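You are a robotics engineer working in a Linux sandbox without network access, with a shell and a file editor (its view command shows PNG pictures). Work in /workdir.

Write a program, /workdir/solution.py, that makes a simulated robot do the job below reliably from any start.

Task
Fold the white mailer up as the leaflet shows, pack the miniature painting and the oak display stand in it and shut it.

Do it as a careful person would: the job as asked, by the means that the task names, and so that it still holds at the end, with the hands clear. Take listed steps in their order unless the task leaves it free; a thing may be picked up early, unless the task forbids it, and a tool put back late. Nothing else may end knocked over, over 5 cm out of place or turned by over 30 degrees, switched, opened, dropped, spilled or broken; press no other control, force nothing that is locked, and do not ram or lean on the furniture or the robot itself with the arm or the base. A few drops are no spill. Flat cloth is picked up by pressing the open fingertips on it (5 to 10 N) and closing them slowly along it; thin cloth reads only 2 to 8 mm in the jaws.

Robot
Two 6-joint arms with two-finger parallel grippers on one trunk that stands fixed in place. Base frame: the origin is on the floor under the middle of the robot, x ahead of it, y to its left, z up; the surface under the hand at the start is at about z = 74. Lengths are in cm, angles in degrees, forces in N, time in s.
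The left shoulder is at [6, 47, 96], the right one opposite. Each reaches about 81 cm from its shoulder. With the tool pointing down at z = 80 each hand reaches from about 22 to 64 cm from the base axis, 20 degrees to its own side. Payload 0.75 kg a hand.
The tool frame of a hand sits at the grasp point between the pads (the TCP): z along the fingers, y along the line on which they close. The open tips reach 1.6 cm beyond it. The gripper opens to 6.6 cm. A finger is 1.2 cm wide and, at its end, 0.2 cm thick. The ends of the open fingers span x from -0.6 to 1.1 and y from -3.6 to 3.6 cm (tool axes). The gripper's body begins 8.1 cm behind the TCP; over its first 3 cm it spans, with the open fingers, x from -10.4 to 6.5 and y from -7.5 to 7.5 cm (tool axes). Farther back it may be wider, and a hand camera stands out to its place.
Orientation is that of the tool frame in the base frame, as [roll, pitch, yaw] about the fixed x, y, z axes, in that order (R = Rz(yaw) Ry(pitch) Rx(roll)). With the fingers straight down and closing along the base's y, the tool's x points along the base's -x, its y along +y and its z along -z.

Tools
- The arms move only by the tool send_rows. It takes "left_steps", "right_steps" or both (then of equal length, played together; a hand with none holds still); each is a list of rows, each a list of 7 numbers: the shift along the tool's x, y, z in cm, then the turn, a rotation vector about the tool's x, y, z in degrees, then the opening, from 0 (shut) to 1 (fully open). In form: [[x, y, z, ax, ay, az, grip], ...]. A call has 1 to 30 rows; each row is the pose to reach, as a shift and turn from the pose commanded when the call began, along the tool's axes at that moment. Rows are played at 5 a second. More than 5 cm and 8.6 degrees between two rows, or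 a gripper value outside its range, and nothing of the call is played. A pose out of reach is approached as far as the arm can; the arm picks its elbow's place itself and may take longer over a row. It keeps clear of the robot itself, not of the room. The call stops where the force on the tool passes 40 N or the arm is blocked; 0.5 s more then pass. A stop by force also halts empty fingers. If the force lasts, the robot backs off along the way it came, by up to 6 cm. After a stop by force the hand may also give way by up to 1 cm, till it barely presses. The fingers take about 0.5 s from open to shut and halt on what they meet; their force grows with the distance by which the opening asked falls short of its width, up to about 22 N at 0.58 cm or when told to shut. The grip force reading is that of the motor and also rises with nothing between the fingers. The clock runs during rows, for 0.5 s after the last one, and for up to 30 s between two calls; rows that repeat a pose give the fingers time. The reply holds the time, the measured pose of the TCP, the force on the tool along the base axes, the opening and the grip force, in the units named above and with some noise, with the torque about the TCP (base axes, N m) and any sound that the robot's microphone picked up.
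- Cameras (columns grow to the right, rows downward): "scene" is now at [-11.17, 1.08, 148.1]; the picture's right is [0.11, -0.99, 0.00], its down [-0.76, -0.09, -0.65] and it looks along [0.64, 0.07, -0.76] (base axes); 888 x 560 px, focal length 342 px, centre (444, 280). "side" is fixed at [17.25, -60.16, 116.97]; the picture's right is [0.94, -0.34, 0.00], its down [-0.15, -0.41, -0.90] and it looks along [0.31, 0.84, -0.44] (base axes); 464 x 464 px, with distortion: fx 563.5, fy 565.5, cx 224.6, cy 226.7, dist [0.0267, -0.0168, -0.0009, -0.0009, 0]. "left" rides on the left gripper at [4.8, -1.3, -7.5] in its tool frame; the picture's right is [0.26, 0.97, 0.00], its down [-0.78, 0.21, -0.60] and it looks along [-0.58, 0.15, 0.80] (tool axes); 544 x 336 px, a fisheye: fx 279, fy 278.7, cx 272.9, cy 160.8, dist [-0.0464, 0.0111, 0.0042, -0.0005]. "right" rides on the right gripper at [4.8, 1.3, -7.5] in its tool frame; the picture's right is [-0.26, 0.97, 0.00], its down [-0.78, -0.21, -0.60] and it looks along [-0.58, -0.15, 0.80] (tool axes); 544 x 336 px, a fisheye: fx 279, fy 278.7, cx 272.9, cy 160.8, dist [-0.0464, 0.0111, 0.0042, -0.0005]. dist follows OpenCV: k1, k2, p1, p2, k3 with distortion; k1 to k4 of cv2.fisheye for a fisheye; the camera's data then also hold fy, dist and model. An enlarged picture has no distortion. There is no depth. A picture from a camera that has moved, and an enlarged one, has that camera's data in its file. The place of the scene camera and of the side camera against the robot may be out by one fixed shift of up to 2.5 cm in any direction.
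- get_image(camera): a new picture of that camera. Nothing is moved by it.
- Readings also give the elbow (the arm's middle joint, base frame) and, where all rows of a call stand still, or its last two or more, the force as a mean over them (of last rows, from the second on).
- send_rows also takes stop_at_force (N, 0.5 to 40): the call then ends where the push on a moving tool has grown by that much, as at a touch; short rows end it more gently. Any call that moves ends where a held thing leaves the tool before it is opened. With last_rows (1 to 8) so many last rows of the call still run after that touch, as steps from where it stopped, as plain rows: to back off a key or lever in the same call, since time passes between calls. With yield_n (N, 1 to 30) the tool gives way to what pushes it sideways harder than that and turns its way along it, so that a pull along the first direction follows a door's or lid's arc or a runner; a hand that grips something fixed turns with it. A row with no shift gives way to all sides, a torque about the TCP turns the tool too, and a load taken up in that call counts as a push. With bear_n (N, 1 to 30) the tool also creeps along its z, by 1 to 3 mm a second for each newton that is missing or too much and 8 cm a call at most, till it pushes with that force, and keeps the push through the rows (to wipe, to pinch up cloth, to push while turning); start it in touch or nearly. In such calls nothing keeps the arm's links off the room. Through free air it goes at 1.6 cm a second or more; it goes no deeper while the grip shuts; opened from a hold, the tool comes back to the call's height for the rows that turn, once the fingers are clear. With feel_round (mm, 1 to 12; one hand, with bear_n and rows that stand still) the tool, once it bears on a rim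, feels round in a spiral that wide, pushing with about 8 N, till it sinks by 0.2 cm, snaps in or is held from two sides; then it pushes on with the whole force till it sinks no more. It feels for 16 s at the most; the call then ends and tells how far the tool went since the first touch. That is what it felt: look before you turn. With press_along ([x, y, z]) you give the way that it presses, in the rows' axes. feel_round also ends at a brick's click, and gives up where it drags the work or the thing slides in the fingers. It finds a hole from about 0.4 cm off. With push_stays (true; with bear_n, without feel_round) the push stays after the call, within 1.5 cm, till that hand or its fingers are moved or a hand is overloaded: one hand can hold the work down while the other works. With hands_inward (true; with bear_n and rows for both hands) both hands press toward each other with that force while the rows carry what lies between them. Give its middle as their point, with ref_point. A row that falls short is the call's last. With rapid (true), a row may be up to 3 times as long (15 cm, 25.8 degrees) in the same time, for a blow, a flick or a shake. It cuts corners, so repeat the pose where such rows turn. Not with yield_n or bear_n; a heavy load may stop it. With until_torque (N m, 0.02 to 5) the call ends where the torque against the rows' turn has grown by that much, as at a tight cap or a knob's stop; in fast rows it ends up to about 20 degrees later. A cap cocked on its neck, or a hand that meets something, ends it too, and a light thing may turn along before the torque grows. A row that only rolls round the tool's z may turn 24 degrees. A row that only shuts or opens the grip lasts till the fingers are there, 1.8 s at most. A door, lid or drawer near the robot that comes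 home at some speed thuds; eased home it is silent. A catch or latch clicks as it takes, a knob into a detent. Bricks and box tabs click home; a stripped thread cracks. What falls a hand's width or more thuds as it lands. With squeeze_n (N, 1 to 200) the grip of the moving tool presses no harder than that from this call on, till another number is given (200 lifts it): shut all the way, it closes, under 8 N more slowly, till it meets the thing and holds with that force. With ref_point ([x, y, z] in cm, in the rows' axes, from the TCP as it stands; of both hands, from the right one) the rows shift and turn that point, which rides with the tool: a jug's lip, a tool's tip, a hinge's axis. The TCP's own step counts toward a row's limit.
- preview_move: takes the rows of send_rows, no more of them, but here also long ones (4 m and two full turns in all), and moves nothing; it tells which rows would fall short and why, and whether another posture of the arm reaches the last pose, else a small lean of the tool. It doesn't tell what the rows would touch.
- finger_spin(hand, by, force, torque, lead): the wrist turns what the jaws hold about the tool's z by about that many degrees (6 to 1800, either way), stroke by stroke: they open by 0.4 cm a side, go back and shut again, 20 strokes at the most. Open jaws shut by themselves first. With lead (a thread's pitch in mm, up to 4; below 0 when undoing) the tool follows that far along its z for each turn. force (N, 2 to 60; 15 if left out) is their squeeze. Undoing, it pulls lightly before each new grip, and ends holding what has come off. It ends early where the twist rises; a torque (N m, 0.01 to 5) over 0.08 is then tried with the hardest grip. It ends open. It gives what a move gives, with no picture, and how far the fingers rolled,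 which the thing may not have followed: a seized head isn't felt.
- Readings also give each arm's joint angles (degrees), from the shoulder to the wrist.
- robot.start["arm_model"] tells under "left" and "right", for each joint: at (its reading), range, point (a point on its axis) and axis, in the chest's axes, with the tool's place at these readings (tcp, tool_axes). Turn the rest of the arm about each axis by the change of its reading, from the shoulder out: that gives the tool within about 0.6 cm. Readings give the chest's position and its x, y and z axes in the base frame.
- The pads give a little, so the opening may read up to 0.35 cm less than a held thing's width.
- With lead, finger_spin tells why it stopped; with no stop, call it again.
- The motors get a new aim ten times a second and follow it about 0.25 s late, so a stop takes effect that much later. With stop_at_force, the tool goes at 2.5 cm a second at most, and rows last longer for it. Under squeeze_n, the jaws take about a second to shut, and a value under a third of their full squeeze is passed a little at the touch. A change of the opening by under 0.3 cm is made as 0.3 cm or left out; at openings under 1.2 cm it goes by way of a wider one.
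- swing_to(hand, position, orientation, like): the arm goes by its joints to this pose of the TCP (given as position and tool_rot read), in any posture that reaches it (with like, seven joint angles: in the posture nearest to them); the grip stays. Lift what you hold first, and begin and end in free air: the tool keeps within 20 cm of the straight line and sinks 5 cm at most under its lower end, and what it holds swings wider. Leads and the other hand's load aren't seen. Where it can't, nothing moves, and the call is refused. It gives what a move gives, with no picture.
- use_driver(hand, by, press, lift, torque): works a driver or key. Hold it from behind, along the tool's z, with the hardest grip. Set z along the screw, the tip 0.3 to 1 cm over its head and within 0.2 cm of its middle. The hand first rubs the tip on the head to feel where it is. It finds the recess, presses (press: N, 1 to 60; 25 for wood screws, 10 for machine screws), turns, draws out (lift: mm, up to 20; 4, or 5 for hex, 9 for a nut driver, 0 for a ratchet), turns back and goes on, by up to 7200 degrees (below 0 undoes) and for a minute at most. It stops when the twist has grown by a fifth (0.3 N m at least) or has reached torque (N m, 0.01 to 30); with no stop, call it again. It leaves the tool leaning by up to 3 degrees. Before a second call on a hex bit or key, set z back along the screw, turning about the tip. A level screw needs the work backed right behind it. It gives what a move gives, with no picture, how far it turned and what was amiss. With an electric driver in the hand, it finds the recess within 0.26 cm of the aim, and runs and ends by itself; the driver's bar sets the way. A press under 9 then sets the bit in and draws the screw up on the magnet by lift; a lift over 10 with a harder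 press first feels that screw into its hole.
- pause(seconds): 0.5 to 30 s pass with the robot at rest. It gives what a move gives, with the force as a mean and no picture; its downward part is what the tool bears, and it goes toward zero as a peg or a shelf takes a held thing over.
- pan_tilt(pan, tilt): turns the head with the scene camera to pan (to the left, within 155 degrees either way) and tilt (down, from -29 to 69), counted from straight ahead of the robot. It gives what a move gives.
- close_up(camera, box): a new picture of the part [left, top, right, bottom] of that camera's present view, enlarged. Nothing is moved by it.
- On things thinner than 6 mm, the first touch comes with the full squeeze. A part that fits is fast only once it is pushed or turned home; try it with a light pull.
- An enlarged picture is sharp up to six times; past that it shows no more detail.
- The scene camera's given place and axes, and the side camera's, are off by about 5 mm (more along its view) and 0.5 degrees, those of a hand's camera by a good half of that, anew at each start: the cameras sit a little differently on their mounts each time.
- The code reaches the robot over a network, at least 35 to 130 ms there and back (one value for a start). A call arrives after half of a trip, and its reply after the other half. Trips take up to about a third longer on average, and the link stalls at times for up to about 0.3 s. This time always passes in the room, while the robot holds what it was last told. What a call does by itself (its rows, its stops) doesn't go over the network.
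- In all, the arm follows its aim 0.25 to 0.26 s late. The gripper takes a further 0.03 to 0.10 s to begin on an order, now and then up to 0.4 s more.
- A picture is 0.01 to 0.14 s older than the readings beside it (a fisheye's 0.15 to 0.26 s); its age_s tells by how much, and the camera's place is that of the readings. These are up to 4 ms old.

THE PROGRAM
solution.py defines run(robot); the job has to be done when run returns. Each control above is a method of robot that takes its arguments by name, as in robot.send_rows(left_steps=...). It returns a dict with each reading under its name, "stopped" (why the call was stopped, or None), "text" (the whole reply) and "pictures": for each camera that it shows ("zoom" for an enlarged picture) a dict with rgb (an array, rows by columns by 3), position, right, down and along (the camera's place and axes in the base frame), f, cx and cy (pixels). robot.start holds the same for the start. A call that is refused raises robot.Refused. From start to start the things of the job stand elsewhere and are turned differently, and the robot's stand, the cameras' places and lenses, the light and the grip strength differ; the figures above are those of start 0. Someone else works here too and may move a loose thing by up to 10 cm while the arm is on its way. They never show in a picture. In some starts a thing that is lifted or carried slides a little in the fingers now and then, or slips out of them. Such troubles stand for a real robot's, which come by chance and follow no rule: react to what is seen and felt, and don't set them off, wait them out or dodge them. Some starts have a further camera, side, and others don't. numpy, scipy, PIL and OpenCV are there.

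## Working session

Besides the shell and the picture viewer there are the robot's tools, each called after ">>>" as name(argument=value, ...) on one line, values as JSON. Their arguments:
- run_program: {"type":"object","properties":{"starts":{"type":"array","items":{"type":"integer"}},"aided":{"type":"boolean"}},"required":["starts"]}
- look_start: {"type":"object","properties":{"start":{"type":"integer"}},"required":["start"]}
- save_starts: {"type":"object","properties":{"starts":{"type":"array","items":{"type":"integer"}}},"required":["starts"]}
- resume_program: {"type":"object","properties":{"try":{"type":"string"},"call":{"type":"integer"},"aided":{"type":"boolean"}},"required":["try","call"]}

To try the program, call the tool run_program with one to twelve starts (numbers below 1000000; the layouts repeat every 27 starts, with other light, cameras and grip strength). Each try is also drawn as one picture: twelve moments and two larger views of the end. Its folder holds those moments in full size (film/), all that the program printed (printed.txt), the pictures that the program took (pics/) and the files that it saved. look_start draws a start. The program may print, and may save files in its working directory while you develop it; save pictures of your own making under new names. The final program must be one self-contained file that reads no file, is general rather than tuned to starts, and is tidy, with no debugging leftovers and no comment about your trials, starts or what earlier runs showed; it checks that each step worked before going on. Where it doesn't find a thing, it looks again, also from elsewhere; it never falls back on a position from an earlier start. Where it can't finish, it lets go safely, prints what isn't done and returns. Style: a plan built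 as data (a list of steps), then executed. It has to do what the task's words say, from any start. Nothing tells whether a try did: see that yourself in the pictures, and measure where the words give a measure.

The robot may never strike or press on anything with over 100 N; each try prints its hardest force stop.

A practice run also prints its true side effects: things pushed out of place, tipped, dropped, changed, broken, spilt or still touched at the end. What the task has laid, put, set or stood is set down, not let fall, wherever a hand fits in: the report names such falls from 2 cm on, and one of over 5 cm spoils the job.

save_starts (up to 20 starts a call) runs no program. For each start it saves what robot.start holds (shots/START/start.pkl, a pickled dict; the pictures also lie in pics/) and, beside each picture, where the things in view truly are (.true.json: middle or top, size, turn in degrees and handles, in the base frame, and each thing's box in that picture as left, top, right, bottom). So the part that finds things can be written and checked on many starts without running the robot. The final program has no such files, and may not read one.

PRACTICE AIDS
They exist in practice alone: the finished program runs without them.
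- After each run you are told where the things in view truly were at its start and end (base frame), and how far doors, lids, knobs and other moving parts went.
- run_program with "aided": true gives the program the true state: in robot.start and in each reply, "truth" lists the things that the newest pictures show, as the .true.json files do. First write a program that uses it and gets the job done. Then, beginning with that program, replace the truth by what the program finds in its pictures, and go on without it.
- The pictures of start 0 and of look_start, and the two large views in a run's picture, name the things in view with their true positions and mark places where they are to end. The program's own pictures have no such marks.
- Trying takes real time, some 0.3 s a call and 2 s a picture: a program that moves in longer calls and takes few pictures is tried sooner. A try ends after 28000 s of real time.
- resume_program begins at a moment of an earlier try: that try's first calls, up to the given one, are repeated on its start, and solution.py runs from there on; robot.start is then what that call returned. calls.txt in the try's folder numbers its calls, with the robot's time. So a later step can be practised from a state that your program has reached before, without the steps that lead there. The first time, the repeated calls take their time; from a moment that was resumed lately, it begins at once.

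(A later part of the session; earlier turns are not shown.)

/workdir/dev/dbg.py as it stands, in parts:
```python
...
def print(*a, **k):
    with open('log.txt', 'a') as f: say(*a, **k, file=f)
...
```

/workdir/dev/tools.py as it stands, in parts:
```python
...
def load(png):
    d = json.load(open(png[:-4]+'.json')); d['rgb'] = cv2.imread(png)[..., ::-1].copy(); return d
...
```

```bash
cd /workdir; cat > tmp/lay.py <<'E'
import json,pickle,glob
for n in range(27):
    try: t=json.load(open(f'/workdir/shots/{n}/pics/000_scene.true.json'))['things']
    except: continue
    st=pickle.load(open(f'/workdir/shots/{n}/start.pkl','rb'))
    g=lambda k:next((x for x in t if x['name']==k),None)
    b,p,s=g('white mailer'),g('miniature painting'),g('oak display stand')
    f=lambda x:'None' if x is None else f"({x['centre'][0]:.0f},{x['centre'][1]:.0f},{x['yaw']:.0f})"
    others=[(x['name'],x.get('centre')) for x in t if not x['name'].startswith(('white mailer','miniature','oak'))]
    print(n,f(b),f(p),f(s),[round(v) for v in st['left_position']],[round(v) for v in st['right_position']],st['head pan, tilt'], list(st['pictures']), others)
E
python3 tmp/lay.py; cat runs/059_start6/log.txt | cut -c1-220 | head -120
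```

```text
0 (28,11,-113) (29,47,117) (42,-14,179) [35, 36, 99] [29, 2, 98] [6.5, 49.5] ['scene', 'right', 'left', 'side'] []
1 (36,17,-71) (43,49,-47) (44,-16,94) [35, 33, 99] [29, 1, 104] [3.4, 49.2] ['scene', 'right', 'left', 'side'] []
2 (30,17,-62) (43,48,16) (33,-24,71) [36, 39, 98] [29, 3, 94] [4.8, 53.3] ['scene', 'right', 'left', 'side'] []
3 (39,11,-77) (38,41,-121) (60,-11,86) [42, 31, 98] [38, -63, 100] [5.1, 42.5] ['scene', 'right', 'left', 'side'] [('grey paint cup', [45.0, -73.0, 94.6]), ('paint rag', [53.6, -49.8, 92.3])]
4 (36,13,-126) (36,43,-35) (44,-14,-30) [37, 41, 106] [29, -1, 99] [32.6, 52.9] ['scene', 'right', 'left', 'side'] []
5 (33,15,-57) (26,47,76) (40,-24,154) [38, 33, 100] [29, 2, 94] [9.1, 57.0] ['scene', 'right', 'left', 'side'] []
6 (37,13,-93) (33,50,147) (33,-23,-67) [40, 35, 100] [35, -1, 98] [4.1, 60.7] ['scene', 'right', 'left', 'side'] []
7 (31,14,-124) (28,44,88) (36,-18,41) [36, 45, 98] [29, 1, 100] [17.8, 59.4] ['scene', 'right', 'left', 'side'] []
8 (32,16,-125) (41,42,-36) (49,-16,-32) [40, 42, 99] [29, -2, 106] [12.8, 61.6] ['scene', 'right', 'left', 'side'] []
9 (32,19,-113) (32,50,41) (45,-13,137) [25, 39, 98] [29, 3, 94] [16.1, 50.3] ['scene', 'right', 'left', 'side'] []
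10 (31,15,-78) (52,41,147) (42,-12,-146) [34, 38, 101] [29, 1, 94] [3.9, 47.4] ['scene', 'right', 'left', 'side'] []
11 (34,13,-123) (30,42,-149) (40,-19,-147) [38, 36, 103] [35, -2, 100] [1.0, 56.2] ['scene', 'right', 'left', 'side'] []
12 (30,9,-118) (55,37,-46) (27,-20,-9) [33, 26, 108] [29, -3, 104] [9.5, 58.0] ['scene', 'right', 'left', 'side'] []
13 (30,17,-113) (44,50,-126) (30,-13,-117) [32, 34, 103] [29, 3, 94] [30.5, 59.0] ['scene', 'right', 'left', 'side'] []
15 (31,13,-104) (35,47,132) (38,-13,-101) [38, 39, 102] [29, -1, 94] [14.6, 51.8] ['scene', 'right', 'left', 'side'] []
16 (34,13,-111) (27,38,-57) (40,-15,-173) [33, 35, 101] [29, -3, 102] [-4.4, 66.6] ['scene', 'right', 'left', 'side'] []
17 (29,9,-112) (42,37,-59) (39,-21,-100) [39, 27, 97] [35, -2, 97] [-1.4, 66.5] ['scene', 'right', 'left', 'side'] []
18 (29,15,-122) (33,42,77) (41,-13,19) [34, 37, 107] [29, 2, 98] [24.7, 50.0] ['scene', 'right', 'left', 'side'] []
19 (32,7,-110) (53,30,148) (34,-21,-28) [36, 21, 98] [28, -8, 106] [16.8, 50.4] ['scene', 'right', 'left', 'side'] []
20 (35,17,-109) (43,52,-26) (34,-27,5) [32, 31, 101] [29, -2, 107] [8.1, 58.3] ['scene', 'right', 'left', 'side'] []
21 (32,5,-116) (28,33,97) (45,-23,-98) [42, 25, 100] [34, -9, 99] [14.7, 59.7] ['scene', 'right', 'left', 'side'] []
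22 (32,12,-95) (49,51,-148) (41,-15,-143) [35, 40, 108] [29, -2, 101] [20.1, 50.5] ['scene', 'right', 'left', 'side'] []
23 (30,12,-56) (38,43,-68) (28,-10,-159) [36, 42, 105] [35, -3, 98] [27.8, 52.4] ['scene', 'right', 'left', 'side'] []
24 (33,16,-119) (39,50,8) (35,-12,159) [36, 45, 99] [29, 1, 99] [7.6, 52.5] ['scene', 'right', 'left', 'side'] []
25 (37,9,-58) (36,40,-13) (31,-18,99) [35, 23, 103] [29, -3, 106] [19.0, 57.6] ['scene', 'right', 'left', 'side'] []
26 (32,16,-105) (35,47,-89) (47,-10,-176) [36, 44, 102] [29, 2, 94] [5.9, 48.9] ['scene', 'right', 'left', 'side'] []
== begin
look scene [ 0.91  0.09 -1.34 -0.96 -0.44 -0.41] [ 37.07  12.57 -93.54]  398/410
look left [ 0.75 -0.45  0.94 -1.32  3.92  2.38] [ 35.54  12.19 -93.12]  195/320
look left [-0.17  0.06 -0.35  1.32  1.24  0.08] [ 35.31  12.61 -93.35]  107/229
look left [-0.16 -0.05 -0.41  0.21  0.28 -0.31] [ 35.62  12.5  -93.38]  130/236
look left [-0.26 -0.29 -0.04  0.2  -0.39 -0.97] [ 35.56  12.88 -93.5 ]  152/244
look right [-1.36 -0.14  0.71  2.08  0.53 -0.63] [ 36.23  13.53 -92.65]  196/321
look right [-0.29 -0.03 -0.54 -0.38  0.77  0.15] [ 36.25  13.45 -92.51]  205/295
look right [ 0.18  0.18 -0.12  0.05 -0.82  0.53] [ 36.27  13.42 -92.45]  172/314
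look right [-0.04  0.05 -0.18 -0.48  0.09  0.36] [ 36.23  13.38 -92.5 ]  205/244
   box 36.6,13.0,-93 
== park
look scene [-0.01  0.01  0.   -0.01 -0.02 -0.  ] [ 36.23  13.35 -92.5 ]  397/410
   box 36.6,13.0,-93 
== drag
look scene [ 0.01 -0.01 -0.04  0.09 -0.04  0.05] [ 33.59   1.94 -89.68]  400/410
   box 33.8,1.5,-90 
== sideL
look left [ 0.09 -0.02  0.1  -0.03  0.07 -1.01] [ 33.75   1.96 -88.74] left inner=0~1 104/179
down l: [-15.6    0.04   0.71] miss0.4 gap 6.32 g2 F[-7. -7. 17.] box 33.8,1.5,-90 
  ! ['stopped in row 4 (left hand): the force on the tool passed its limit at 40 N (the readings are from after the stop); the commanded pose is now the measured one']
close l: [-19.06   0.06   0.49] miss0.0 gap 5.58 g1 F[-1. -2.  2.] box 33.9,1.7,-90 
roll l: [-16.42   0.11   0.88] miss1.0 gap 3.74 g0 F[-20.  -9.  13.] box 33.9,1.6,-90 
back l: [-15.4    0.34   0.71] miss0.6 gap 6.28 g0 F[ 9.  8. -2.] box 34.1,0.6,-90 
close l: [-16.15   0.36   0.6 ] miss0.7 gap 4.76 g0 F[-11.  -6.  18.] box 34.1,0.7,-90 
roll l: [-16.21   0.11   0.88] miss0.9 gap 3.63 g0 F[-17.  -7.  10.] box 33.9,0.8,-90 
back l: [-15.39   0.33   0.71] miss0.6 gap 6.24 g0 F[ 9.  8. -2.] box 33.9,0.7,-90 
close l: [-16.24   0.35   0.6 ] miss0.8 gap 4.37 g4 F[-9. -5. 19.] box 33.9,0.8,-90 
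roll l: [-16.23   0.15   0.9 ] miss0.9 gap 3.78 g0 F[-16.  -7.  11.] box 33.7,0.9,-90 
back l: [-15.47   0.38   0.73] miss0.6 gap 6.28 g0 F[10.  8. -4.] box 33.7,0.6,-90 
close l: [-16.22   0.41   0.6 ] miss0.8 gap 5.3 g5 F[-18.  -8.  20.] box 33.8,0.7,-90 
roll l: [-16.2    0.22   0.87] miss0.9 gap 3.9 g0 F[-17.  -6.  10.] box 33.6,0.8,-89 
back l: [-15.43   0.37   0.75] miss0.6 gap 6.32 g0 F[10.  8. -4.] box 33.8,0.0,-90 
close l: [-16.27   0.35   0.57] miss0.8 gap 4.17 g0 F[-7. -4. 17.] box 33.8,0.0,-89 
roll l: [-16.19   0.23   0.89] miss0.9 gap 3.78 g0 F[-17.  -6.  11.] box 33.7,0.1,-89 
back l: [-15.42   0.42   0.75] miss0.6 gap 6.32 g1 F[ 9.  8. -2.] box 33.7,-0.2,-89 
close l: [-16.15   0.38   0.58] miss0.7 gap 4.37 g0 F[-7. -4. 19.] box 33.8,-0.2,-89 
roll l: [-16.23   0.09   0.88] miss0.9 gap 3.67 g0 F[-16.  -7.   9.] box 33.5,0.0,-89 
back l: [-15.48   0.37   0.75] miss0.6 gap 6.24 g0 F[10.  8. -3.] box 33.6,-0.3,-89 
look scene [ 0.42  1.42  0.01  0.01  0.   -0.56] [ 33.39   0.55 -88.21] left inner=-1~1 175/410
   box 33.6,-0.3,-89 
== sideR
look right [ 0.33  0.6   0.04  0.29 -0.3   0.18] [ 33.22   0.1  -88.46] right inner=0~1 111/190
down r: [15.6  0.2  0.4] miss0.2 gap 6.32 g0 F[ 7. -6.  8.] box 33.6,-0.3,-89 
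close r: [16.15  0.25  0.29] miss0.6 gap 5.58 g8 F[14. -7. 25.] box 33.7,-0.2,-89 
roll r: [15.93  0.48  0.63] miss0.7 gap 5.38 g8 F[16. -6. 20.] box 33.8,0.0,-89 Rin=51
back r: [15.71  0.24  0.38] miss0.3 gap 6.32 g0 F[-10.  10.  -6.] box 33.8,0.0,-89 Rin=21
look scene [-0.34 -0.41 -0.03  0.05 -0.03  0.19] [ 33.56   0.5  -88.63] right inner=22~1 386/410
   box 33.8,0.0,-89 
== drag2
look scene [-0.01  0.03  0.01  0.06 -0.01  0.02] [ 33.61   7.93 -67.74] left inner=-0~1 right inner=23~1 338/410
   box 33.9,7.6,-68 
== wing
look left [ 0.19  0.01 -0.05 -0.5   0.35 -0.68] [ 33.52   7.76 -67.02] left wing=2~2 178/375
down l: [-7.68 17.71  0.78] miss0.5 gap 5.69 g1 F[-10.  -7.  11.] box 33.9,7.6,-68 
close l: [-8.38 17.76  0.63] miss0.7 gap 4.88 g8 F[-20. -11.  27.] box 33.9,7.7,-68 
roll l: [-7.91 17.93  0.89] miss0.7 gap 4.6 g9 F[-20.  -9.  22.] box 34.1,7.6,-68 LlidW=38
back l: [-7.75 17.87  0.8 ] miss0.6 gap 5.73 g0 F[10.  8.  1.] box 34.1,7.5,-69 LlidW=13
   box 34.1,7.5,-69 
== front
look left [-0.12  0.15  0.   -0.1   0.19  0.24] [ 33.66   7.61 -67.3 ] front=-0~1 108/189
down l: [ 4.   -5.05  0.78] miss0.5 gap 6.59 g0 F[-11.  -1.  10.] box 34.1,7.5,-69 
close l: [ 3.99 -5.98  0.62] miss0.8 gap 5.66 g9 F[-17.  -3.  26.] box 34.0,7.4,-69 
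roll l: [ 4.14 -5.78  0.79] miss0.7 gap 5.58 g9 F[-19.  -9.  24.] box 34.0,7.4,-69 f=52
back l: [ 4.2  -5.39  0.66] miss0.4 gap 6.55 g0 F[-1.  1. 17.] box 34.3,7.5,-68 f=22
close l: [ 4.19 -5.94  0.65] miss0.7 gap 5.19 g4 F[-16.  -3.   8.] box 34.0,7.2,-69 
roll l: [ 4.23 -5.62  1.12] miss0.9 gap 3.98 g7 F[-14.  -7.  12.] box 34.1,7.4,-69 f=88
back l: [ 4.18 -5.26  0.64] miss0.4 gap 6.59 g0 F[ 9.  1. 14.] box 34.3,7.6,-69 f=42
close l: [ 4.11 -5.49  0.63] miss0.4 gap 5.23 g0 F[-17.  -2.   6.] box 34.1,7.6,-69 
more l: [ 4.11 -5.48  0.61] miss0.4 gap 3.74 g1 F[-5. -1. 20.] box 34.2,7.6,-69 f=44
more l: [ 4.14 -5.51  0.63] miss0.4 gap 2.22 g1 F[-9. -2.  8.] box 34.1,7.6,-69 f=61
more l: [ 4.13 -5.59  0.63] miss0.5 gap 0.59 g3 F[-8. -1. 10.] box 34.1,7.5,-69 f=77
more l: [ 4.16 -5.54  0.63] miss0.4 gap 0.31 g10 F[-8. -4.  9.] box 34.1,7.5,-69 f=80
roll l: [ 4.28 -5.25  0.73] miss0.5 gap 1.01 g6 F[-8. -6. 17.] box 34.2,7.6,-69 f=124
held l: [ 4.12 -5.12  0.69] miss0.4 gap 0.23 g19 F[16.  7. -1.] box 34.2,7.8,-69 f=135
back l: [ 4.36 -5.14  1.3 ] miss1.1 gap 2.46 g0 F[13.  1. -4.] box 34.3,7.6,-68 f=71
look scene [-0.34 -0.27 -0.01  0.01  0.04 -0.44] [ 33.98   7.87 -66.85] front=71~0 left wing=13~1 306/410
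   box 34.3,7.6,-68 
== fork
look left [ 0.11  0.03 -0.03  0.34 -0.31 -0.14] [ 33.95   7.88 -66.81]  112/139
track l: [-13.28  14.2    1.98] miss1.5 gap 6.55 g0 F[-7. -7.  8.] box 34.3,7.6,-68 
track l: [-11.99  14.28   1.34] miss1.4 gap 6.55 g1 F[-10.  -7.   8.] box 34.3,7.6,-68 
track l: [-10.45  14.68   0.94] miss1.3 gap 6.55 g0 F[-10.  -7.   7.] box 34.4,7.6,-68 LlidW=19
track l: [-8.82 14.69  0.66] miss1.4 gap 6.55 g0 F[-9. -7.  7.] box 34.4,7.6,-68 LlidW=24
track l: [-8.71 14.63  1.65] miss1.4 gap 6.59 g1 F[  8.  10. -13.] box 34.4,7.6,-68 LlidW=26 b=7
track l: [-7.62 15.16  2.23] miss1.3 gap 6.59 g1 F[ -9.  -1. -10.] box 34.7,7.4,-71 LlidW=29 b=10 lid=2
half l: [-7.04  9.52  7.59] miss1.5 gap 6.59 g1 F[ 5. 10. -8.] box 34.8,7.4,-71 LlidW=16 b=68
over l: [-6.9   4.67  8.15] miss1.4 gap 6.59 g1 F[3. 6. 6.] r: [ 2.25 -1.12  0.4 ] miss0.5 gap 0.0 g20 F[ 3. -2. 17.] box 34.8,7.4,-71 b=104
out l: [-15.55  11.16  10.82] miss1.8 gap 6.55 g0 F[ 8.  9. -9.] box 34.8,7.4,-71 b=58
look scene [-0.01 -0.04  0.    0.01  0.   -0.01] [ 34.35   7.71 -70.41] back=60~1 lid=1~1 left back ear=1~2 left wing=16~1 256/371
   box 34.8,7.3,-71 
== drag3
look scene [ 0.04 -0.02 -0.02 -0.    0.01 -0.03] [ 34.76   4.51 -81.28]  186/377
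   box 35.2,4.1,-82 LlidW=13
== backover
in l: [-6.75 10.03  9.39] miss0.9 gap 5.38 g0 F[ -8. -12.   7.] box 35.2,4.2,-82 b=52
pinch l: [-6.46 10.53  9.4 ] miss0.9 gap 0.23 g14 F[ -7. -10.   5.] box 35.2,4.2,-82 LlidW=6 b=62
half l: [-6.73  2.61 10.06] miss0.8 gap 0.2 g20 F[ 13.  13. -13.] r: [ 0.94 -0.99  0.45] miss0.3 gap 0.04 g0 F[ 5. -5. 19.] box 35.2,4.3,-81 b=107
left l: [-6.72  2.41 10.27] miss1.0 gap 0.2 g21 F[ 7.  8. -8.] box 34.2,4.2,-82 b=101 lid=4
over l: [-6.27 -2.17  7.34] miss1.2 gap 0.2 g21 F[ 5.  2. 10.] box 34.7,3.7,-83 b=136 lid=2
held l: [-6.51 -2.35  7.08] miss1.0 gap 0.23 g20 F[ 2. -1.  8.] box 34.7,3.9,-83 LbE=-5 b=138
back l: [-6.61  6.5  10.48] miss0.8 gap 0.2 g20 F[ -7. -11.   3.] box 34.6,4.1,-82 LbE=-1 b=81
look scene [-0.04 -0.02  0.01  0.01 -0.    0.02] [ 34.24   4.56 -81.84] back=81~0 lid=1~0 front=70~0 left back ear=-1~1 right back ear=-2~1 left wing=12~1 294/410
   box 34.6,4.1,-83 LlidW=11
== earsR
near r: [12.76  9.44  2.55] miss0.2 gap 0.0 g0 F[  7. -11.   7.] box 34.6,4.1,-82 
over r: [6.34 3.29 3.29] miss0.2 gap 0.0 g0 F[10. -9.  8.] box 34.6,4.1,-83 RbE=136 b=70
firm r: [6.34 3.29 3.29] miss0.2 gap 0.0 g0 F[10. -9.  8.] l: [-3.46 -2.06  0.74] miss0.5 gap 0.0 g16 F[1. 1. 8.] box 34.6,4.1,-83 
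back r: [10.7   2.65  3.18] miss0.3 gap 0.0 g0 F[-5.  5. -9.] box 34.6,4.1,-83 RbE=83
near r: [13.14 -9.53  1.9 ] miss0.3 gap 0.0 g0 F[ 7. -7.  6.] box 34.6,4.1,-83 
over r: [ 6.27 -3.93  3.35] miss0.3 gap 0.0 g0 F[ 9. -7.  6.] box 34.6,4.1,-82 RfE=141 f=64
firm r: [ 6.27 -3.93  3.35] miss0.3 gap 0.0 g0 F[ 9. -7.  6.] l: [-3.46 -2.06  0.74] miss0.5 gap 0.0 g16 F[1. 1. 7.] box 34.6,4.1,-82 
back r: [10.83 -3.    3.8 ] miss0.2 gap 0.0 g0 F[-8. 10. -9.] box 34.6,4.1,-82 RfE=86
look scene [ 0.01  0.03 -0.01  0.01  0.   -0.06] [ 34.25   4.49 -81.79] front=70~2 back=79~1 lid=1~2 right front ear=86~1 right back ear=85~0 152/406
   box 34.6,4.1,-82 
== earsL
near l: [-12.97   8.59   2.47] miss0.7 gap 0.0 g14 F[-8. -8.  9.] box 34.6,4.1,-82 
over l: [-6.37  3.1   3.33] miss0.2 gap 0.0 g15 F[-9. -8.  7.] box 34.6,4.1,-82 LbE=132
firm l: [-6.09  3.2   3.41] miss0.3 gap 0.0 g15 F[-10.  -7.   8.] r: [ 3.66 -1.94  0.4 ] miss0.3 gap 0.08 g0 F[ 2. -2. 16.] box 34.6,4.1,-82 LbE=136
back l: [-10.35   2.27   4.37] miss1.0 gap 0.0 g14 F[  9.   6. -11.] box 34.6,4.1,-82 LbE=84
```

```bash
cd /workdir
cp dev/core.py dev/core_ctx10.py; cp dev/vis.py dev/vis_ctx10.py; cp dev/dbg.py dev/dbg_ctx10.py
ls runs/053_start4/pics runs/056_start4/pics | grep png | tr '\n' ' '; python3 - <<'E'
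import cv2,json,numpy as np
ims=[]
for n in (0,3,7,12,16,19,22,25):
    t=json.load(open(f'/workdir/shots/{n}/pics/000_left.true.json'))['things']
    for cam in ('left','right','scene'):
        t=json.load(open(f'/workdir/shots/{n}/pics/000_{cam}.true.json'))['things']; im=cv2.imread(f'/workdir/shots/{n}/pics/000_{cam}.png')
        for x in t:
            if x['name'] in('miniature painting','oak display stand') and 'box' in x and len(ims)<24:
                l,tp,r,b=x['box']; cx,cy=(l+r)//2,(tp+b)//2; h=max(r-l,b-tp)*2//3+4
                c=cv2.getRectSubPix(im,(2*h,2*h),(cx,cy)); c=cv2.resize(c,(180,180),interpolation=cv2.INTER_CUBIC); cv2.putText(c,f'{n}{cam[0]}',(2,12),0,.45,(0,255,255)); ims.append(c)
while len(ims)%8: ims.append(ims[0]*0)
cv2.imwrite('/workdir/tmp/a.png',np.vstack([np.hstack(ims[i:i+8]) for i in range(0,len(ims),8)]))
E
```

```text
346_scene.png 347_scene.png 361_zoom.png 364_scene.png 366_scene.png 380_zoom.png 383_scene.png 397_scene.png 409_zoom.png 411_scene.png 428_zoom.png 429_scene.png 430_zoom.png 347_scene.png 350_scene.png 364_zoom.png 367_scene.png 369_scene.png 383_zoom.png 386_scene.png 403_scene.png 406_left.png 424_zoom.png 426_scene.png 429_right.png 445_zoom.png 448_scene.png 458_zoom.png 460_scene.png 463_right.png 486_scene.png 487_zoom.png 489_scene.png 
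```

View /workdir/tmp/a.png

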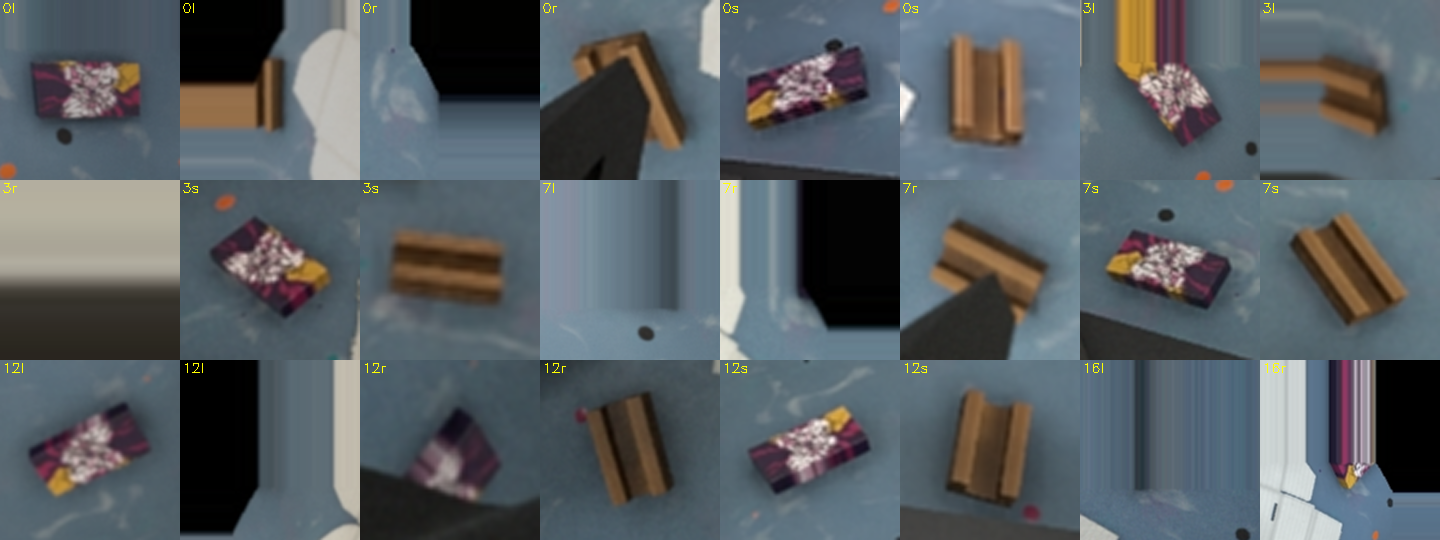

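```bash
cd /workdir; cut -c1-200 runs/052_start4/printed.txt | head -70; echo ------; cut -c1-200 runs/056_start4/printed.txt | head -75; echo -----; cut -c1-200 runs/058_start4/printed.txt | head -30; tail -8 runs/059_start6/log.txt | cut -c1-200
```

```text
resumed after square 630.5 630.5
== brace
near r: [8.81 1.25 1.77] miss0.2 gap 3.0 g0 F[13. -8.  6.] box 36.9,4.0,-86 LbE=81 LfE=82 RbE=85 RfE=89 Rin=23 b=83 f=73
in r: [8.58 3.62 2.02] miss0.5 gap 3.0 g0 F[ 14. -10.   7.] box 36.9,4.0,-86 LbE=81 LfE=82 RbE=85 RfE=89 Rin=23 b=83 f=88
pinch r: [9.16 4.2  2.  ] miss0.4 gap 0.2 g25 F[12. -7.  7.] box 37.1,4.2,-84 LbE=81 LfE=82 RbE=93 RfE=89 Rin=23 b=81 f=89
pulled r: [9.18 4.15 1.87] miss0.7 gap 0.22 g25 F[ 7. -2.  6.] box 37.1,4.2,-84 LbE=81 LfE=82 RbE=93 RfE=89 Rin=23 b=83 f=90
alone r: [8.95 4.03 1.82] miss0.6 gap 0.2 g25 F[ 5. -1.  4.] box 37.0,4.4,-84 LfE=82 LlidW=14 RbE=92 RfE=89 Rin=23 b=84 f=90 lid=1
   box 36.8,4.5,-84 LfE=82 LlidW=14 RbE=92 RfE=89 Rin=23 b=84 f=90 lid=1
== upL
up 0 l: [-19.51  -1.72   3.85] miss0.2 gap 0.0 g21 F[-3. -2. -9.] box 36.7,4.6,-84 LbE=81 LfE=82 Lin=39 Lout=4 Ltop=7 RbE=92 RfE=89 Rin=23 b=84
up 3 l: [-16.06  -1.67   7.19] miss0.2 gap 0.0 g21 F[-4. -1. -8.] box 36.7,4.6,-83 LbE=81 LfE=82 Lin=52 LlidW=14 Lout=20 Ltop=13 RbE=92 RfE=89 b=84
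up 6 l: [-11.68  -1.56   9.67] miss0.3 gap 0.0 g21 F[-9. -7.  2.] box 36.6,4.6,-83 LbE=82 LfE=87 Lin=52 LlidW=14 Lout=50 Ltop=12 RbE=93 RfE=89 b=84
up 9 l: [-6.35 -1.4   9.74] miss0.4 gap 0.0 g21 F[-10.  -6.   4.] box 36.5,4.5,-82 LbE=88 LfE=89 Lin=48 LlidW=14 Lout=84 Ltop=10 RbE=93 RfE=89 b=84
off l: [-21.    -1.76   7.48] miss0.2 gap 0.0 g20 F[ 6. 10. -9.] box 36.5,4.5,-82 Lin=27 Lout=39 Ltop=1 RbE=93 RfE=89 Rin=23 b=84 f=90 lid=1
   box 36.5,4.6,-82 Lin=27 Lout=39 Ltop=1 RbE=93 RfE=89 Rin=23 b=84 f=90 lid=1
== rollL
side 13 l: [-6.62 -1.17  6.38] miss0.3 gap 4.19 g0 F[-11.  -6.   5.] box 36.4,4.5,-82 LbE=90 LfE=90 Lin=51 LlidW=14 Lout=90 Ltop=51 RbE=94 RfE=90 b=84
side 16 l: [-6.39 -1.24  4.64] miss0.3 gap 3.53 g0 F[-9. -5.  6.] box 36.4,4.5,-82 LbE=89 LfE=89 Lin=53 LlidW=14 Lout=86 Ltop=77 RbE=93 RfE=90 b=84
side 19 l: [-6.54 -1.05  3.02] miss0.3 gap 3.25 g0 F[-8. -5.  6.] box 36.4,4.6,-82 LbE=89 LfE=89 Lin=58 Lout=88 Ltop=90 RbE=93 RfE=90 b=84 f=90
side 22 l: [-6.42 -0.98  1.58] miss0.3 gap 3.25 g0 F[-10.  -4.   6.] box 36.4,4.6,-82 LbE=90 LfE=89 Lin=66 Lout=89 Ltop=90 RbE=93 RfE=89 b=84 f=90
squeeze l: [-9.21 -0.91  1.53] miss0.4 gap 0.9 g16 F[14.  5.  0.] box 36.4,4.7,-83 LbE=90 LfE=90 Lin=110 Lout=90 Ltop=70 RbE=92 RfE=89 Rin=23 b=84
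down l: [-9.2  -0.89  1.47] miss0.5 gap 0.87 g18 F[-14.  -8.  23.] box 36.4,4.7,-83 LbE=90 LfE=90 Lin=106 Lout=90 Ltop=74 RbE=92 RfE=89 Rin=23 b=84
   box 36.4,4.7,-83 LbE=90 LfE=90 Lin=102 Lout=90 Ltop=79 RbE=92 RfE=89 Rin=23 b=84
== letgo
  ! ['heard: click, click']
unclamped r: [8.67 3.59 1.78] miss0.5 gap 3.0 g0 F[-4.  3. -1.] box 36.4,4.7,-83 LbE=90 LfE=90 Lin=101 Lout=90 Ltop=80 RbE=85 RfE=89 Rin=23 b=84
off r: [9.02 1.34 9.51] miss0.3 gap 3.0 g0 F[  3.   0. -10.] box 36.4,4.7,-83 LbE=90 LfE=90 Lin=101 LlidW=14 Lout=90 Ltop=80 RbE=85 RfE=89 b=87 f=90 lid=1
   box 36.4,4.7,-83 LbE=90 LfE=90 Lin=101 LlidW=14 Lout=90 Ltop=80 RbE=85 RfE=89 b=87 f=90 lid=1
== upR
up 0 r: [19.2  -1.82  3.99] miss0.2 gap 0.0 g17 F[ 5. -2. -9.] box 36.5,4.6,-83 LbE=90 LfE=90 Lin=101 LlidW=14 Lout=90 Ltop=80 RfE=89 Rin=42 Rout=3 Rtop=8 b=87 f=90
up 3 r: [15.85 -1.5   7.48] miss0.4 gap 0.0 g18 F[ 2. -0. -9.] box 36.5,4.6,-83 LbE=90 LfE=90 Lin=101 LlidW=14 Lout=90 Ltop=80 RfE=89 Rin=49 Rout=24 Rtop=12 b=87 f=90
up 6 r: [11.53 -1.34  9.75] miss0.5 gap 0.0 g17 F[ 10. -10.   6.] box 36.4,4.6,-83 LbE=90 LfE=90 Lin=101 Lout=90 Ltop=80 RbE=85 RfE=89 Rin=48 Rout=54 Rtop=11 f=90
up 9 r: [ 6.23 -1.64  9.91] miss0.4 gap 0.0 g18 F[ 12. -10.   4.] box 36.4,4.6,-83 LbE=90 LfE=90 Lin=101 Lout=90 Ltop=80 RbE=90 RfE=90 Rin=38 Rout=90 Rtop=7 f=90
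off r: [21.16 -1.94  7.53] miss0.2 gap 0.0 g17 F[-7. 12. -8.] box 36.4,4.6,-83 LbE=90 LfE=90 Lin=101 LlidW=14 Lout=90 Ltop=80 Rin=24 Rout=43 Rtop=1 b=87 f=90
   box 36.4,4.6,-83 LbE=90 LfE=90 Lin=101 LlidW=14 Lout=90 Ltop=80 Rin=24 Rout=43 Rtop=1 b=87 f=90
== rollR
side 13 r: [ 6.39 -1.28  6.47] miss0.5 gap 4.06 g0 F[ 14. -10.   5.] box 36.4,4.6,-84 LbE=90 LfE=90 Lin=101 Lout=90 Ltop=80 RbE=90 RfE=90 Rin=51 Rout=90 Rtop=45 f=90
side 16 r: [ 6.24 -1.38  4.6 ] miss0.5 gap 3.6 g1 F[13. -8.  5.] box 36.4,4.6,-84 LbE=90 LfE=90 Lin=101 Lout=90 Ltop=80 RbE=89 RfE=89 Rin=51 Rout=88 Rtop=76 f=90
side 19 r: [ 6.49 -1.13  3.08] miss0.2 gap 3.11 g1 F[15. -8.  6.] box 36.4,4.6,-84 LbE=90 LfE=90 Lin=101 Lout=90 Ltop=80 RbE=90 RfE=90 Rin=51 Rout=90 Rtop=95 f=90
side 22 r: [ 6.38 -0.88  1.82] miss0.4 gap 3.19 g2 F[16. -9.  8.] box 36.4,4.6,-84 LbE=90 LfE=90 Lin=101 LlidW=14 Lout=90 Ltop=80 RbE=89 RfE=89 Rin=55 Rout=89 Rtop=98 f=90
squeeze r: [ 8.61 -1.04  1.75] miss0.5 gap 1.97 g18 F[-8.  4. -1.] box 36.3,4.5,-84 LbE=90 LfE=90 Lin=101 LlidW=14 Lout=90 Ltop=80 RbE=89 RfE=90 Rin=82 Rout=89 Rtop=84 f=90
squeeze r: [ 9.12 -1.03  1.83] miss0.3 gap 0.88 g15 F[-11.   8.  -8.] box 36.3,4.5,-84 LbE=90 LfE=90 Lin=101 LlidW=14 Lout=90 Ltop=80 RbE=90 RfE=90 Rin=109 Rout=90 Rtop=71 f=90
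down r: [ 9.06 -0.9   1.73] miss0.5 gap 0.85 g20 F[ 26. -17.  24.] box 36.4,4.5,-84 LbE=90 LfE=90 Lin=101 LlidW=14 Lout=90 Ltop=80 RbE=90 RfE=90 Rin=103 Rout=90 Rtop=77 f=90
   box 36.4,4.5,-84 LbE=90 LfE=90 Lin=101 LlidW=14 Lout=90 Ltop=80 RbE=90 RfE=90 Rin=101 Rout=90 Rtop=80 f=90
== out
open r: [ 8.78 -0.7   1.75] miss0.6 gap 2.46 g0 F[-13.   8.  -8.] box 36.4,4.5,-84 LbE=90 LfE=90 Lin=101 LlidW=14 Lout=90 Ltop=80 RbE=90 RfE=90 Rin=100 Rout=90 Rtop=80 f=90
out r: [10.91 -4.88 11.02] miss0.4 gap 6.59 g0 F[-15.   9.  -5.] box 36.4,4.5,-84 LbE=90 LfE=90 Lin=101 LlidW=14 Lout=90 Ltop=80 RfE=90 Rin=100 Rout=90 Rtop=80 b=88 f=90
open l: [-9.38 -0.96  1.17] miss0.6 gap 2.46 g0 F[ 0.  2. -8.] box 36.4,4.5,-84 LbE=90 LfE=90 Lin=100 LlidW=14 Lout=90 Ltop=79 RfE=90 Rin=100 Rout=90 Rtop=80 f=90
out l: [-11.08  -4.9   10.82] miss0.4 gap 6.59 g0 F[12.  6. -6.] box 36.4,4.5,-84 LbE=90 LfE=90 Lin=100 LlidW=14 Lout=90 Ltop=79 RbE=90 RfE=90 Rin=100 Rout=90 Rtop=80
look scene [ 0.27  0.01  0.    0.01  0.   -0.07] [ 36.67   4.94 -84.3 ] front=91~1 back=90~1 lid=-1~1 140/221
   box 36.4,4.5,-84 LbE=90 LfE=90 Lin=100 LlidW=14 Lout=90 Ltop=79 Rout=90 Rtop=80
------
resumed after out 738.3 738.3
== packL
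taken l: [-37.48   2.5    0.47] miss0.2 gap 4.93 g12 F[0. 1. 0.] box 36.4,4.5,-84 Lin=100 LlidW=14 Lout=90 Ltop=79 Rin=100 Rout=90 Rtop=80 f=90
over l: [-2.6   0.38  7.35] miss0.2 gap 4.93 g13 F[-15.  -7.   2.] box 36.4,4.5,-84 b=89
set l: [-2.43  0.54  0.88] miss0.2 gap 4.93 g12 F[-1.  0.  4.] box 36.4,4.5,-84 
look scene [-0.01 -0.    0.    0.01  0.    0.01] [ 36.67   4.94 -84.3 ] lid=-1~0 139/223
in box [-2.88  0.3   1.1 ] -90.0 0
   box 36.4,4.5,-84 LfE=90
== packR
taken r: [33.15  8.05  0.35] miss0.2 gap 4.17 g13 F[-1.  3. -2.] box 36.4,4.5,-84 
over r: [3.25 0.94 7.47] miss0.1 gap 4.16 g12 F[ 21. -15.   1.] box 36.4,4.5,-84 
set r: [3.07 0.95 0.75] miss0.2 gap 4.16 g12 F[ 5. -4.  9.] box 36.4,4.5,-84 
look scene [ 0.   -0.08  0.    0.01 -0.    0.1 ] [ 36.67   5.02 -84.39] lid=-1~0 133/223
in box [2.75 1.32 1.  ] 91.0 0
   box 36.4,4.6,-84 
== tuck
holds l: [-8.99 -2.4   3.61] miss0.0 gap 0.85 g19 F[ 6.  1. 10.] box 36.3,5.0,-85 
in r: [ 5.59  5.8  20.01] miss0.1 gap 3.96 g0 F[  9. -15.   4.] box 36.3,5.0,-85 
pinch r: [ 5.44  5.74 19.86] miss0.3 gap 0.2 g26 F[-8. 17. -2.] box 36.3,5.0,-85 
half r: [ 5.34  2.92 18.86] miss0.4 gap 0.21 g26 F[-2.  4.  5.] box 36.5,5.1,-84 lid=5 tuck=48
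over r: [ 5.34  2.47 16.22] miss0.5 gap 0.2 g26 F[  5. -13.   7.] box 36.5,5.1,-84 tuck=104
back r: [ 5.37  3.32 18.93] miss0.3 gap 0.2 g26 F[-0. -1. -3.] box 36.4,5.1,-84 lid=2 tuck=48
out r: [12.44  2.52 19.82] miss0.1 gap 3.0 g0 F[-7. 14. -9.] box 36.4,5.1,-84 
   box 36.4,5.1,-84 
== bendR
look left [ 0.12  0.12  0.03 -0.08 -0.01  0.02] [ 36.55   4.92 -84.36] lid=1~1 tuck=48~1 left wing=13~3 right wing=-0~1 47/216
on side l: [-8.92 -0.83  6.39] miss0.2 gap 0.0 g0 F[ 1.  4. 13.] box 36.4,5.1,-84 
swung r: [16.38  5.54 15.05] miss0.2 gap 4.0 g0 F[  4. -15.   5.] box 36.3,5.1,-84 
in r: [10.74  5.48 12.51] miss0.2 gap 4.0 g0 F[  7. -14.   5.] box 36.3,5.1,-84 
pinch r: [10.87  5.67 12.44] miss0.1 gap 0.21 g26 F[-6. 13.  1.] box 36.3,5.1,-84 
over r: [ 6.53  3.04 12.33] miss0.3 gap 0.2 g26 F[ 22. -11.   3.] box 36.3,5.1,-85 RfE=90 RlidW=118
out r: [17.94 -4.31 30.85] miss0.2 gap 3.89 g0 F[  3. -14.  -3.] box 36.3,5.1,-84 
look scene [-0.03 -0.57 -0.    0.    0.   -0.41] [ 36.58   5.5  -83.94] lid=0~0 tuck=49~1 left wing=14~1 right wing=68~1 103/192
   box 36.3,5.1,-84 RlidW=69
== bendL
look right [ 0.02  0.23 -0.06 -0.21 -0.03  0.32] [ 36.61   5.29 -84.2 ] lid=-0~1 tuck=46~1 left wing=12~1 right wing=70~1 70/211
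on side r: [ 8.94 -1.    6.37] miss0.1 gap 0.0 g20 F[ 5. -8. 13.] box 36.3,5.1,-84 
swung l: [-16.15   3.87  14.73] miss0.2 gap 4.02 g0 F[2. 2. 5.] box 36.3,5.1,-84 LbE=90
in l: [-10.71   5.1   12.72] miss0.3 gap 4.02 g0 F[-6. -9.  5.] box 36.3,5.1,-84 
pinch l: [-10.76   5.06  12.48] miss0.1 gap 0.21 g26 F[-3. -9.  6.] box 36.3,5.1,-84 LlidW=12
over l: [-6.55  3.08 12.55] miss0.4 gap 0.2 g26 F[-13.  -3.   1.] box 36.3,5.1,-84 LlidW=117
out l: [-12.41   6.61  30.97] miss0.2 gap 3.89 g0 F[ -4. -11.  -2.] box 36.4,5.1,-84 
look scene [ 0.01 -0.24 -0.    0.    0.   -0.16] [ 36.6    5.53 -84.03] lid=0~0 tuck=49~1 left wing=68~1 right wing=69~1 93/187
   box 36.4,5.2,-84 LlidW=69
== wings
near l: [-10.92   2.45  12.15] miss0.1 gap 4.03 g0 F[-1.  1.  0.] r: [10.99  2.52 12.18] miss0.1 gap 4.06 g0 F[ 4. -6.  1.] box 36.4,5.2,-84 
to 90 l: [-8.61  1.8  12.39] miss0.3 gap 4.93 g0 F[-8. -9.  6.] r: [ 8.61  1.79 12.12] miss0.1 gap 4.76 g0 F[  9. -13.   6.] box 36.3,5.3,-84 LlidW=86 RlidW=94
to 130 l: [-6.02  2.45 12.24] miss0.2 gap 3.51 g0 F[-7. -9.  6.] r: [ 6.03  2.61 12.05] miss0.2 gap 3.46 g0 F[ 12. -14.   5.] box 36.6,5.3,-84 LlidW=124 RlidW=132
to 160 l: [-4.58  3.97 12.21] miss0.1 gap 1.74 g1 F[-10.  -9.   4.] r: [ 4.81  4.13 11.99] miss0.3 gap 1.71 g1 F[ 11. -15.   4.] box 36.5,5.0,-84 LlidW=157 RlidW=162
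out l: [-14.45   6.08  14.03] miss0.3 gap 6.57 g0 F[ 6. 10. -8.] r: [14.37  6.41 13.67] miss0.5 gap 6.59 g0 F[-7. 15. -8.] box 36.6,4.7,-84 LlidW=94 RlidW=97
look scene [ 0.03 -0.07 -0.    0.01 -0.   -0.24] [ 36.79   5.22 -83.61] lid=1~0 tuck=48~2 left wing=97~1 right wing=95~0 84/169
   box 36.6,4.7,-84 
== shut
look right [ 0.17  0.22 -0.07  0.03  0.03  0.12] [ 36.68   5.03 -83.68] lid=0~1 tuck=47~2 left wing=97~5 right wing=96~3 46/199
on side r: [9.08 0.98 6.38] miss0.1 gap 0.0 g0 F[ 3. -1. 14.] box 36.6,4.7,-84 
cup l: [-1.58  4.61 14.21] miss0.3 gap 5.1 g1 F[-1.  3.  5.] box 36.6,4.7,-84 b=91 lid=11 tuck=75
cup l: [-1.41  1.96 13.48] miss0.3 gap 4.55 g1 F[ 6.  9. -2.] box 36.6,4.7,-84 lid=29 tuck=92
cup l: [-1.38 -0.05 12.08] miss0.4 gap 4.05 g2 F[ 6.  6. -4.] box 36.6,4.7,-84 lid=45 tuck=103
cup l: [-1.29 -1.4  10.8 ] miss0.6 gap 4.0 g2 F[4. 1. 8.] box 36.6,4.7,-84 lid=58 tuck=102
cup l: [-1.24 -1.65 10.45] miss0.6 gap 4.03 g2 F[-0. -0. 11.] box 36.6,4.7,-84 lid=61
cup l: [-1.03 -1.84 10.47] miss1.5 gap 4.17 g6 F[-6. -1. 18.] box 36.6,4.7,-84 
open l: [-1.51 -1.81  9.29] miss0.3 gap 6.59 g0 F[4. 4. 7.] box 36.6,4.8,-84 lid=69 tuck=82
press l: [-1.42 -2.05  8.24] miss0.1 gap 6.59 g0 F[-2. -1. -6.] box 36.6,4.8,-84 lid=77 tuck=58
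press l: [-1.47 -2.46  7.21] miss0.3 gap 6.59 g0 F[3. 3. 7.] box 36.6,4.8,-84 lid=85
press l: [-1.05 -2.2   7.02] miss0.8 gap 6.59 g0 F[-2. -1. 11.] box 36.6,4.8,-84 tuck=48
firm l: [-0.51 -1.81  6.92] miss2.8 gap 6.59 g0 F[-9. -5. 28.] box 36.6,4.8,-84 lid=87 tuck=37
off l: [-1.48 -2.18 13.86] miss0.2 gap 6.59 g0 F[-1.  1. -7.] box 36.6,4.8,-84 lid=54 tuck=46
   box 36.6,4.8,-84 
-----
resumed after wings 983.9 986.0
== shut
look right [ 0.1   0.5  -0.03 -0.03  0.01  0.12] [ 36.72   4.77 -83.73] lid=-1~1 tuck=47~1 left wing=98~2 right wing=96~2 74/201
on side r: [8.98 1.12 6.37] miss0.2 gap 0.0 g0 F[ 2. -2. 13.] box 36.6,4.7,-83 LbE=90 Lin=99 LlidW=96 Ltop=80 Rin=100 RlidW=98 Rout=90 Rtop=80 b=90 f=90 tuck=48
cup l: [-1.5   4.58 14.25] miss0.3 gap 5.1 g1 F[-1.  4.  7.] box 36.6,4.7,-83 lid=11 tuck=73
cup l: [-1.38  2.06 13.51] miss0.4 gap 4.56 g1 F[ 7. 10. -2.] box 36.6,4.7,-83 Lout=90 lid=30 tuck=94
cup l: [-1.27 -0.14 12.05] miss0.5 gap 3.74 g2 F[ 1. -1.  1.] box 36.6,4.7,-83 LfE=90 lid=46 tuck=110
cup l: [-1.29 -1.21 10.88] miss0.5 gap 3.51 g5 F[ 4. -0.  8.] box 36.6,4.7,-84 RlidW=94 lid=56 tuck=116
cup l: [-1.28 -1.56 10.34] miss0.5 gap 3.44 g3 F[4. 1. 8.] box 36.6,4.7,-84 lid=61 tuck=117
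cup l: [-1.33 -1.87  9.57] miss0.5 gap 3.85 g3 F[5. 3. 6.] box 36.6,4.7,-84 lid=66 tuck=112
press l: [-1.42 -1.8   8.99] miss0.1 gap 4.23 g1 F[-2. -1. -7.] box 36.6,4.7,-84 lid=71 tuck=103
press l: [-1.46 -1.81  8.81] miss0.1 gap 5.05 g1 F[-1. -0. -6.] box 36.6,4.7,-84 lid=73
press l: [-1.36 -2.06  8.35] miss0.2 gap 6.59 g0 F[-4. -0. -3.] box 36.6,4.7,-84 lid=76 tuck=100
press l: [-1.54 -2.41  7.12] miss0.3 gap 6.59 g0 F[2. 2. 8.] box 36.6,4.7,-84 lid=86 tuck=94
press l: [-1.53 -2.55  6.37] miss0.3 gap 6.59 g0 F[-5. -4. 10.] box 36.6,4.7,-84 lid=91 tuck=88
press l: [-1.53 -2.53  6.36] miss0.2 gap 6.59 g0 F[-5. -5.  7.] box 36.6,4.7,-84 
off l: [-1.43 -2.33 13.84] miss0.2 gap 6.59 g0 F[-1.  0. -8.] box 36.6,4.7,-84 
   box 36.6,4.7,-84 RfE=90
look scene [ 0.01  0.03 -0.01  0.01  0.   -0.06] [ 34.25   4.49 -81.79] front=70~2 back=79~1 lid=1~2 right front ear=86~1 right back ear=85~0 152/406
   box 34.6,4.1,-82 
== earsL
near l: [-12.97   8.59   2.47] miss0.7 gap 0.0 g14 F[-8. -8.  9.] box 34.6,4.1,-82 
over l: [-6.37  3.1   3.33] miss0.2 gap 0.0 g15 F[-9. -8.  7.] box 34.6,4.1,-82 LbE=132
firm l: [-6.09  3.2   3.41] miss0.3 gap 0.0 g15 F[-10.  -7.   8.] r: [ 3.66 -1.94  0.4 ] miss0.3 gap 0.08 g0 F[ 2. -2. 16.] box 34.6,4.1,-82 LbE=136
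back l: [-10.35   2.27   4.37] miss1.0 gap 0.0 g14 F[  9.   6. -11.] box 34.6,4.1,-82 LbE=84
FAILED the left hand cannot reach [22.5 18.5 78. ]
```

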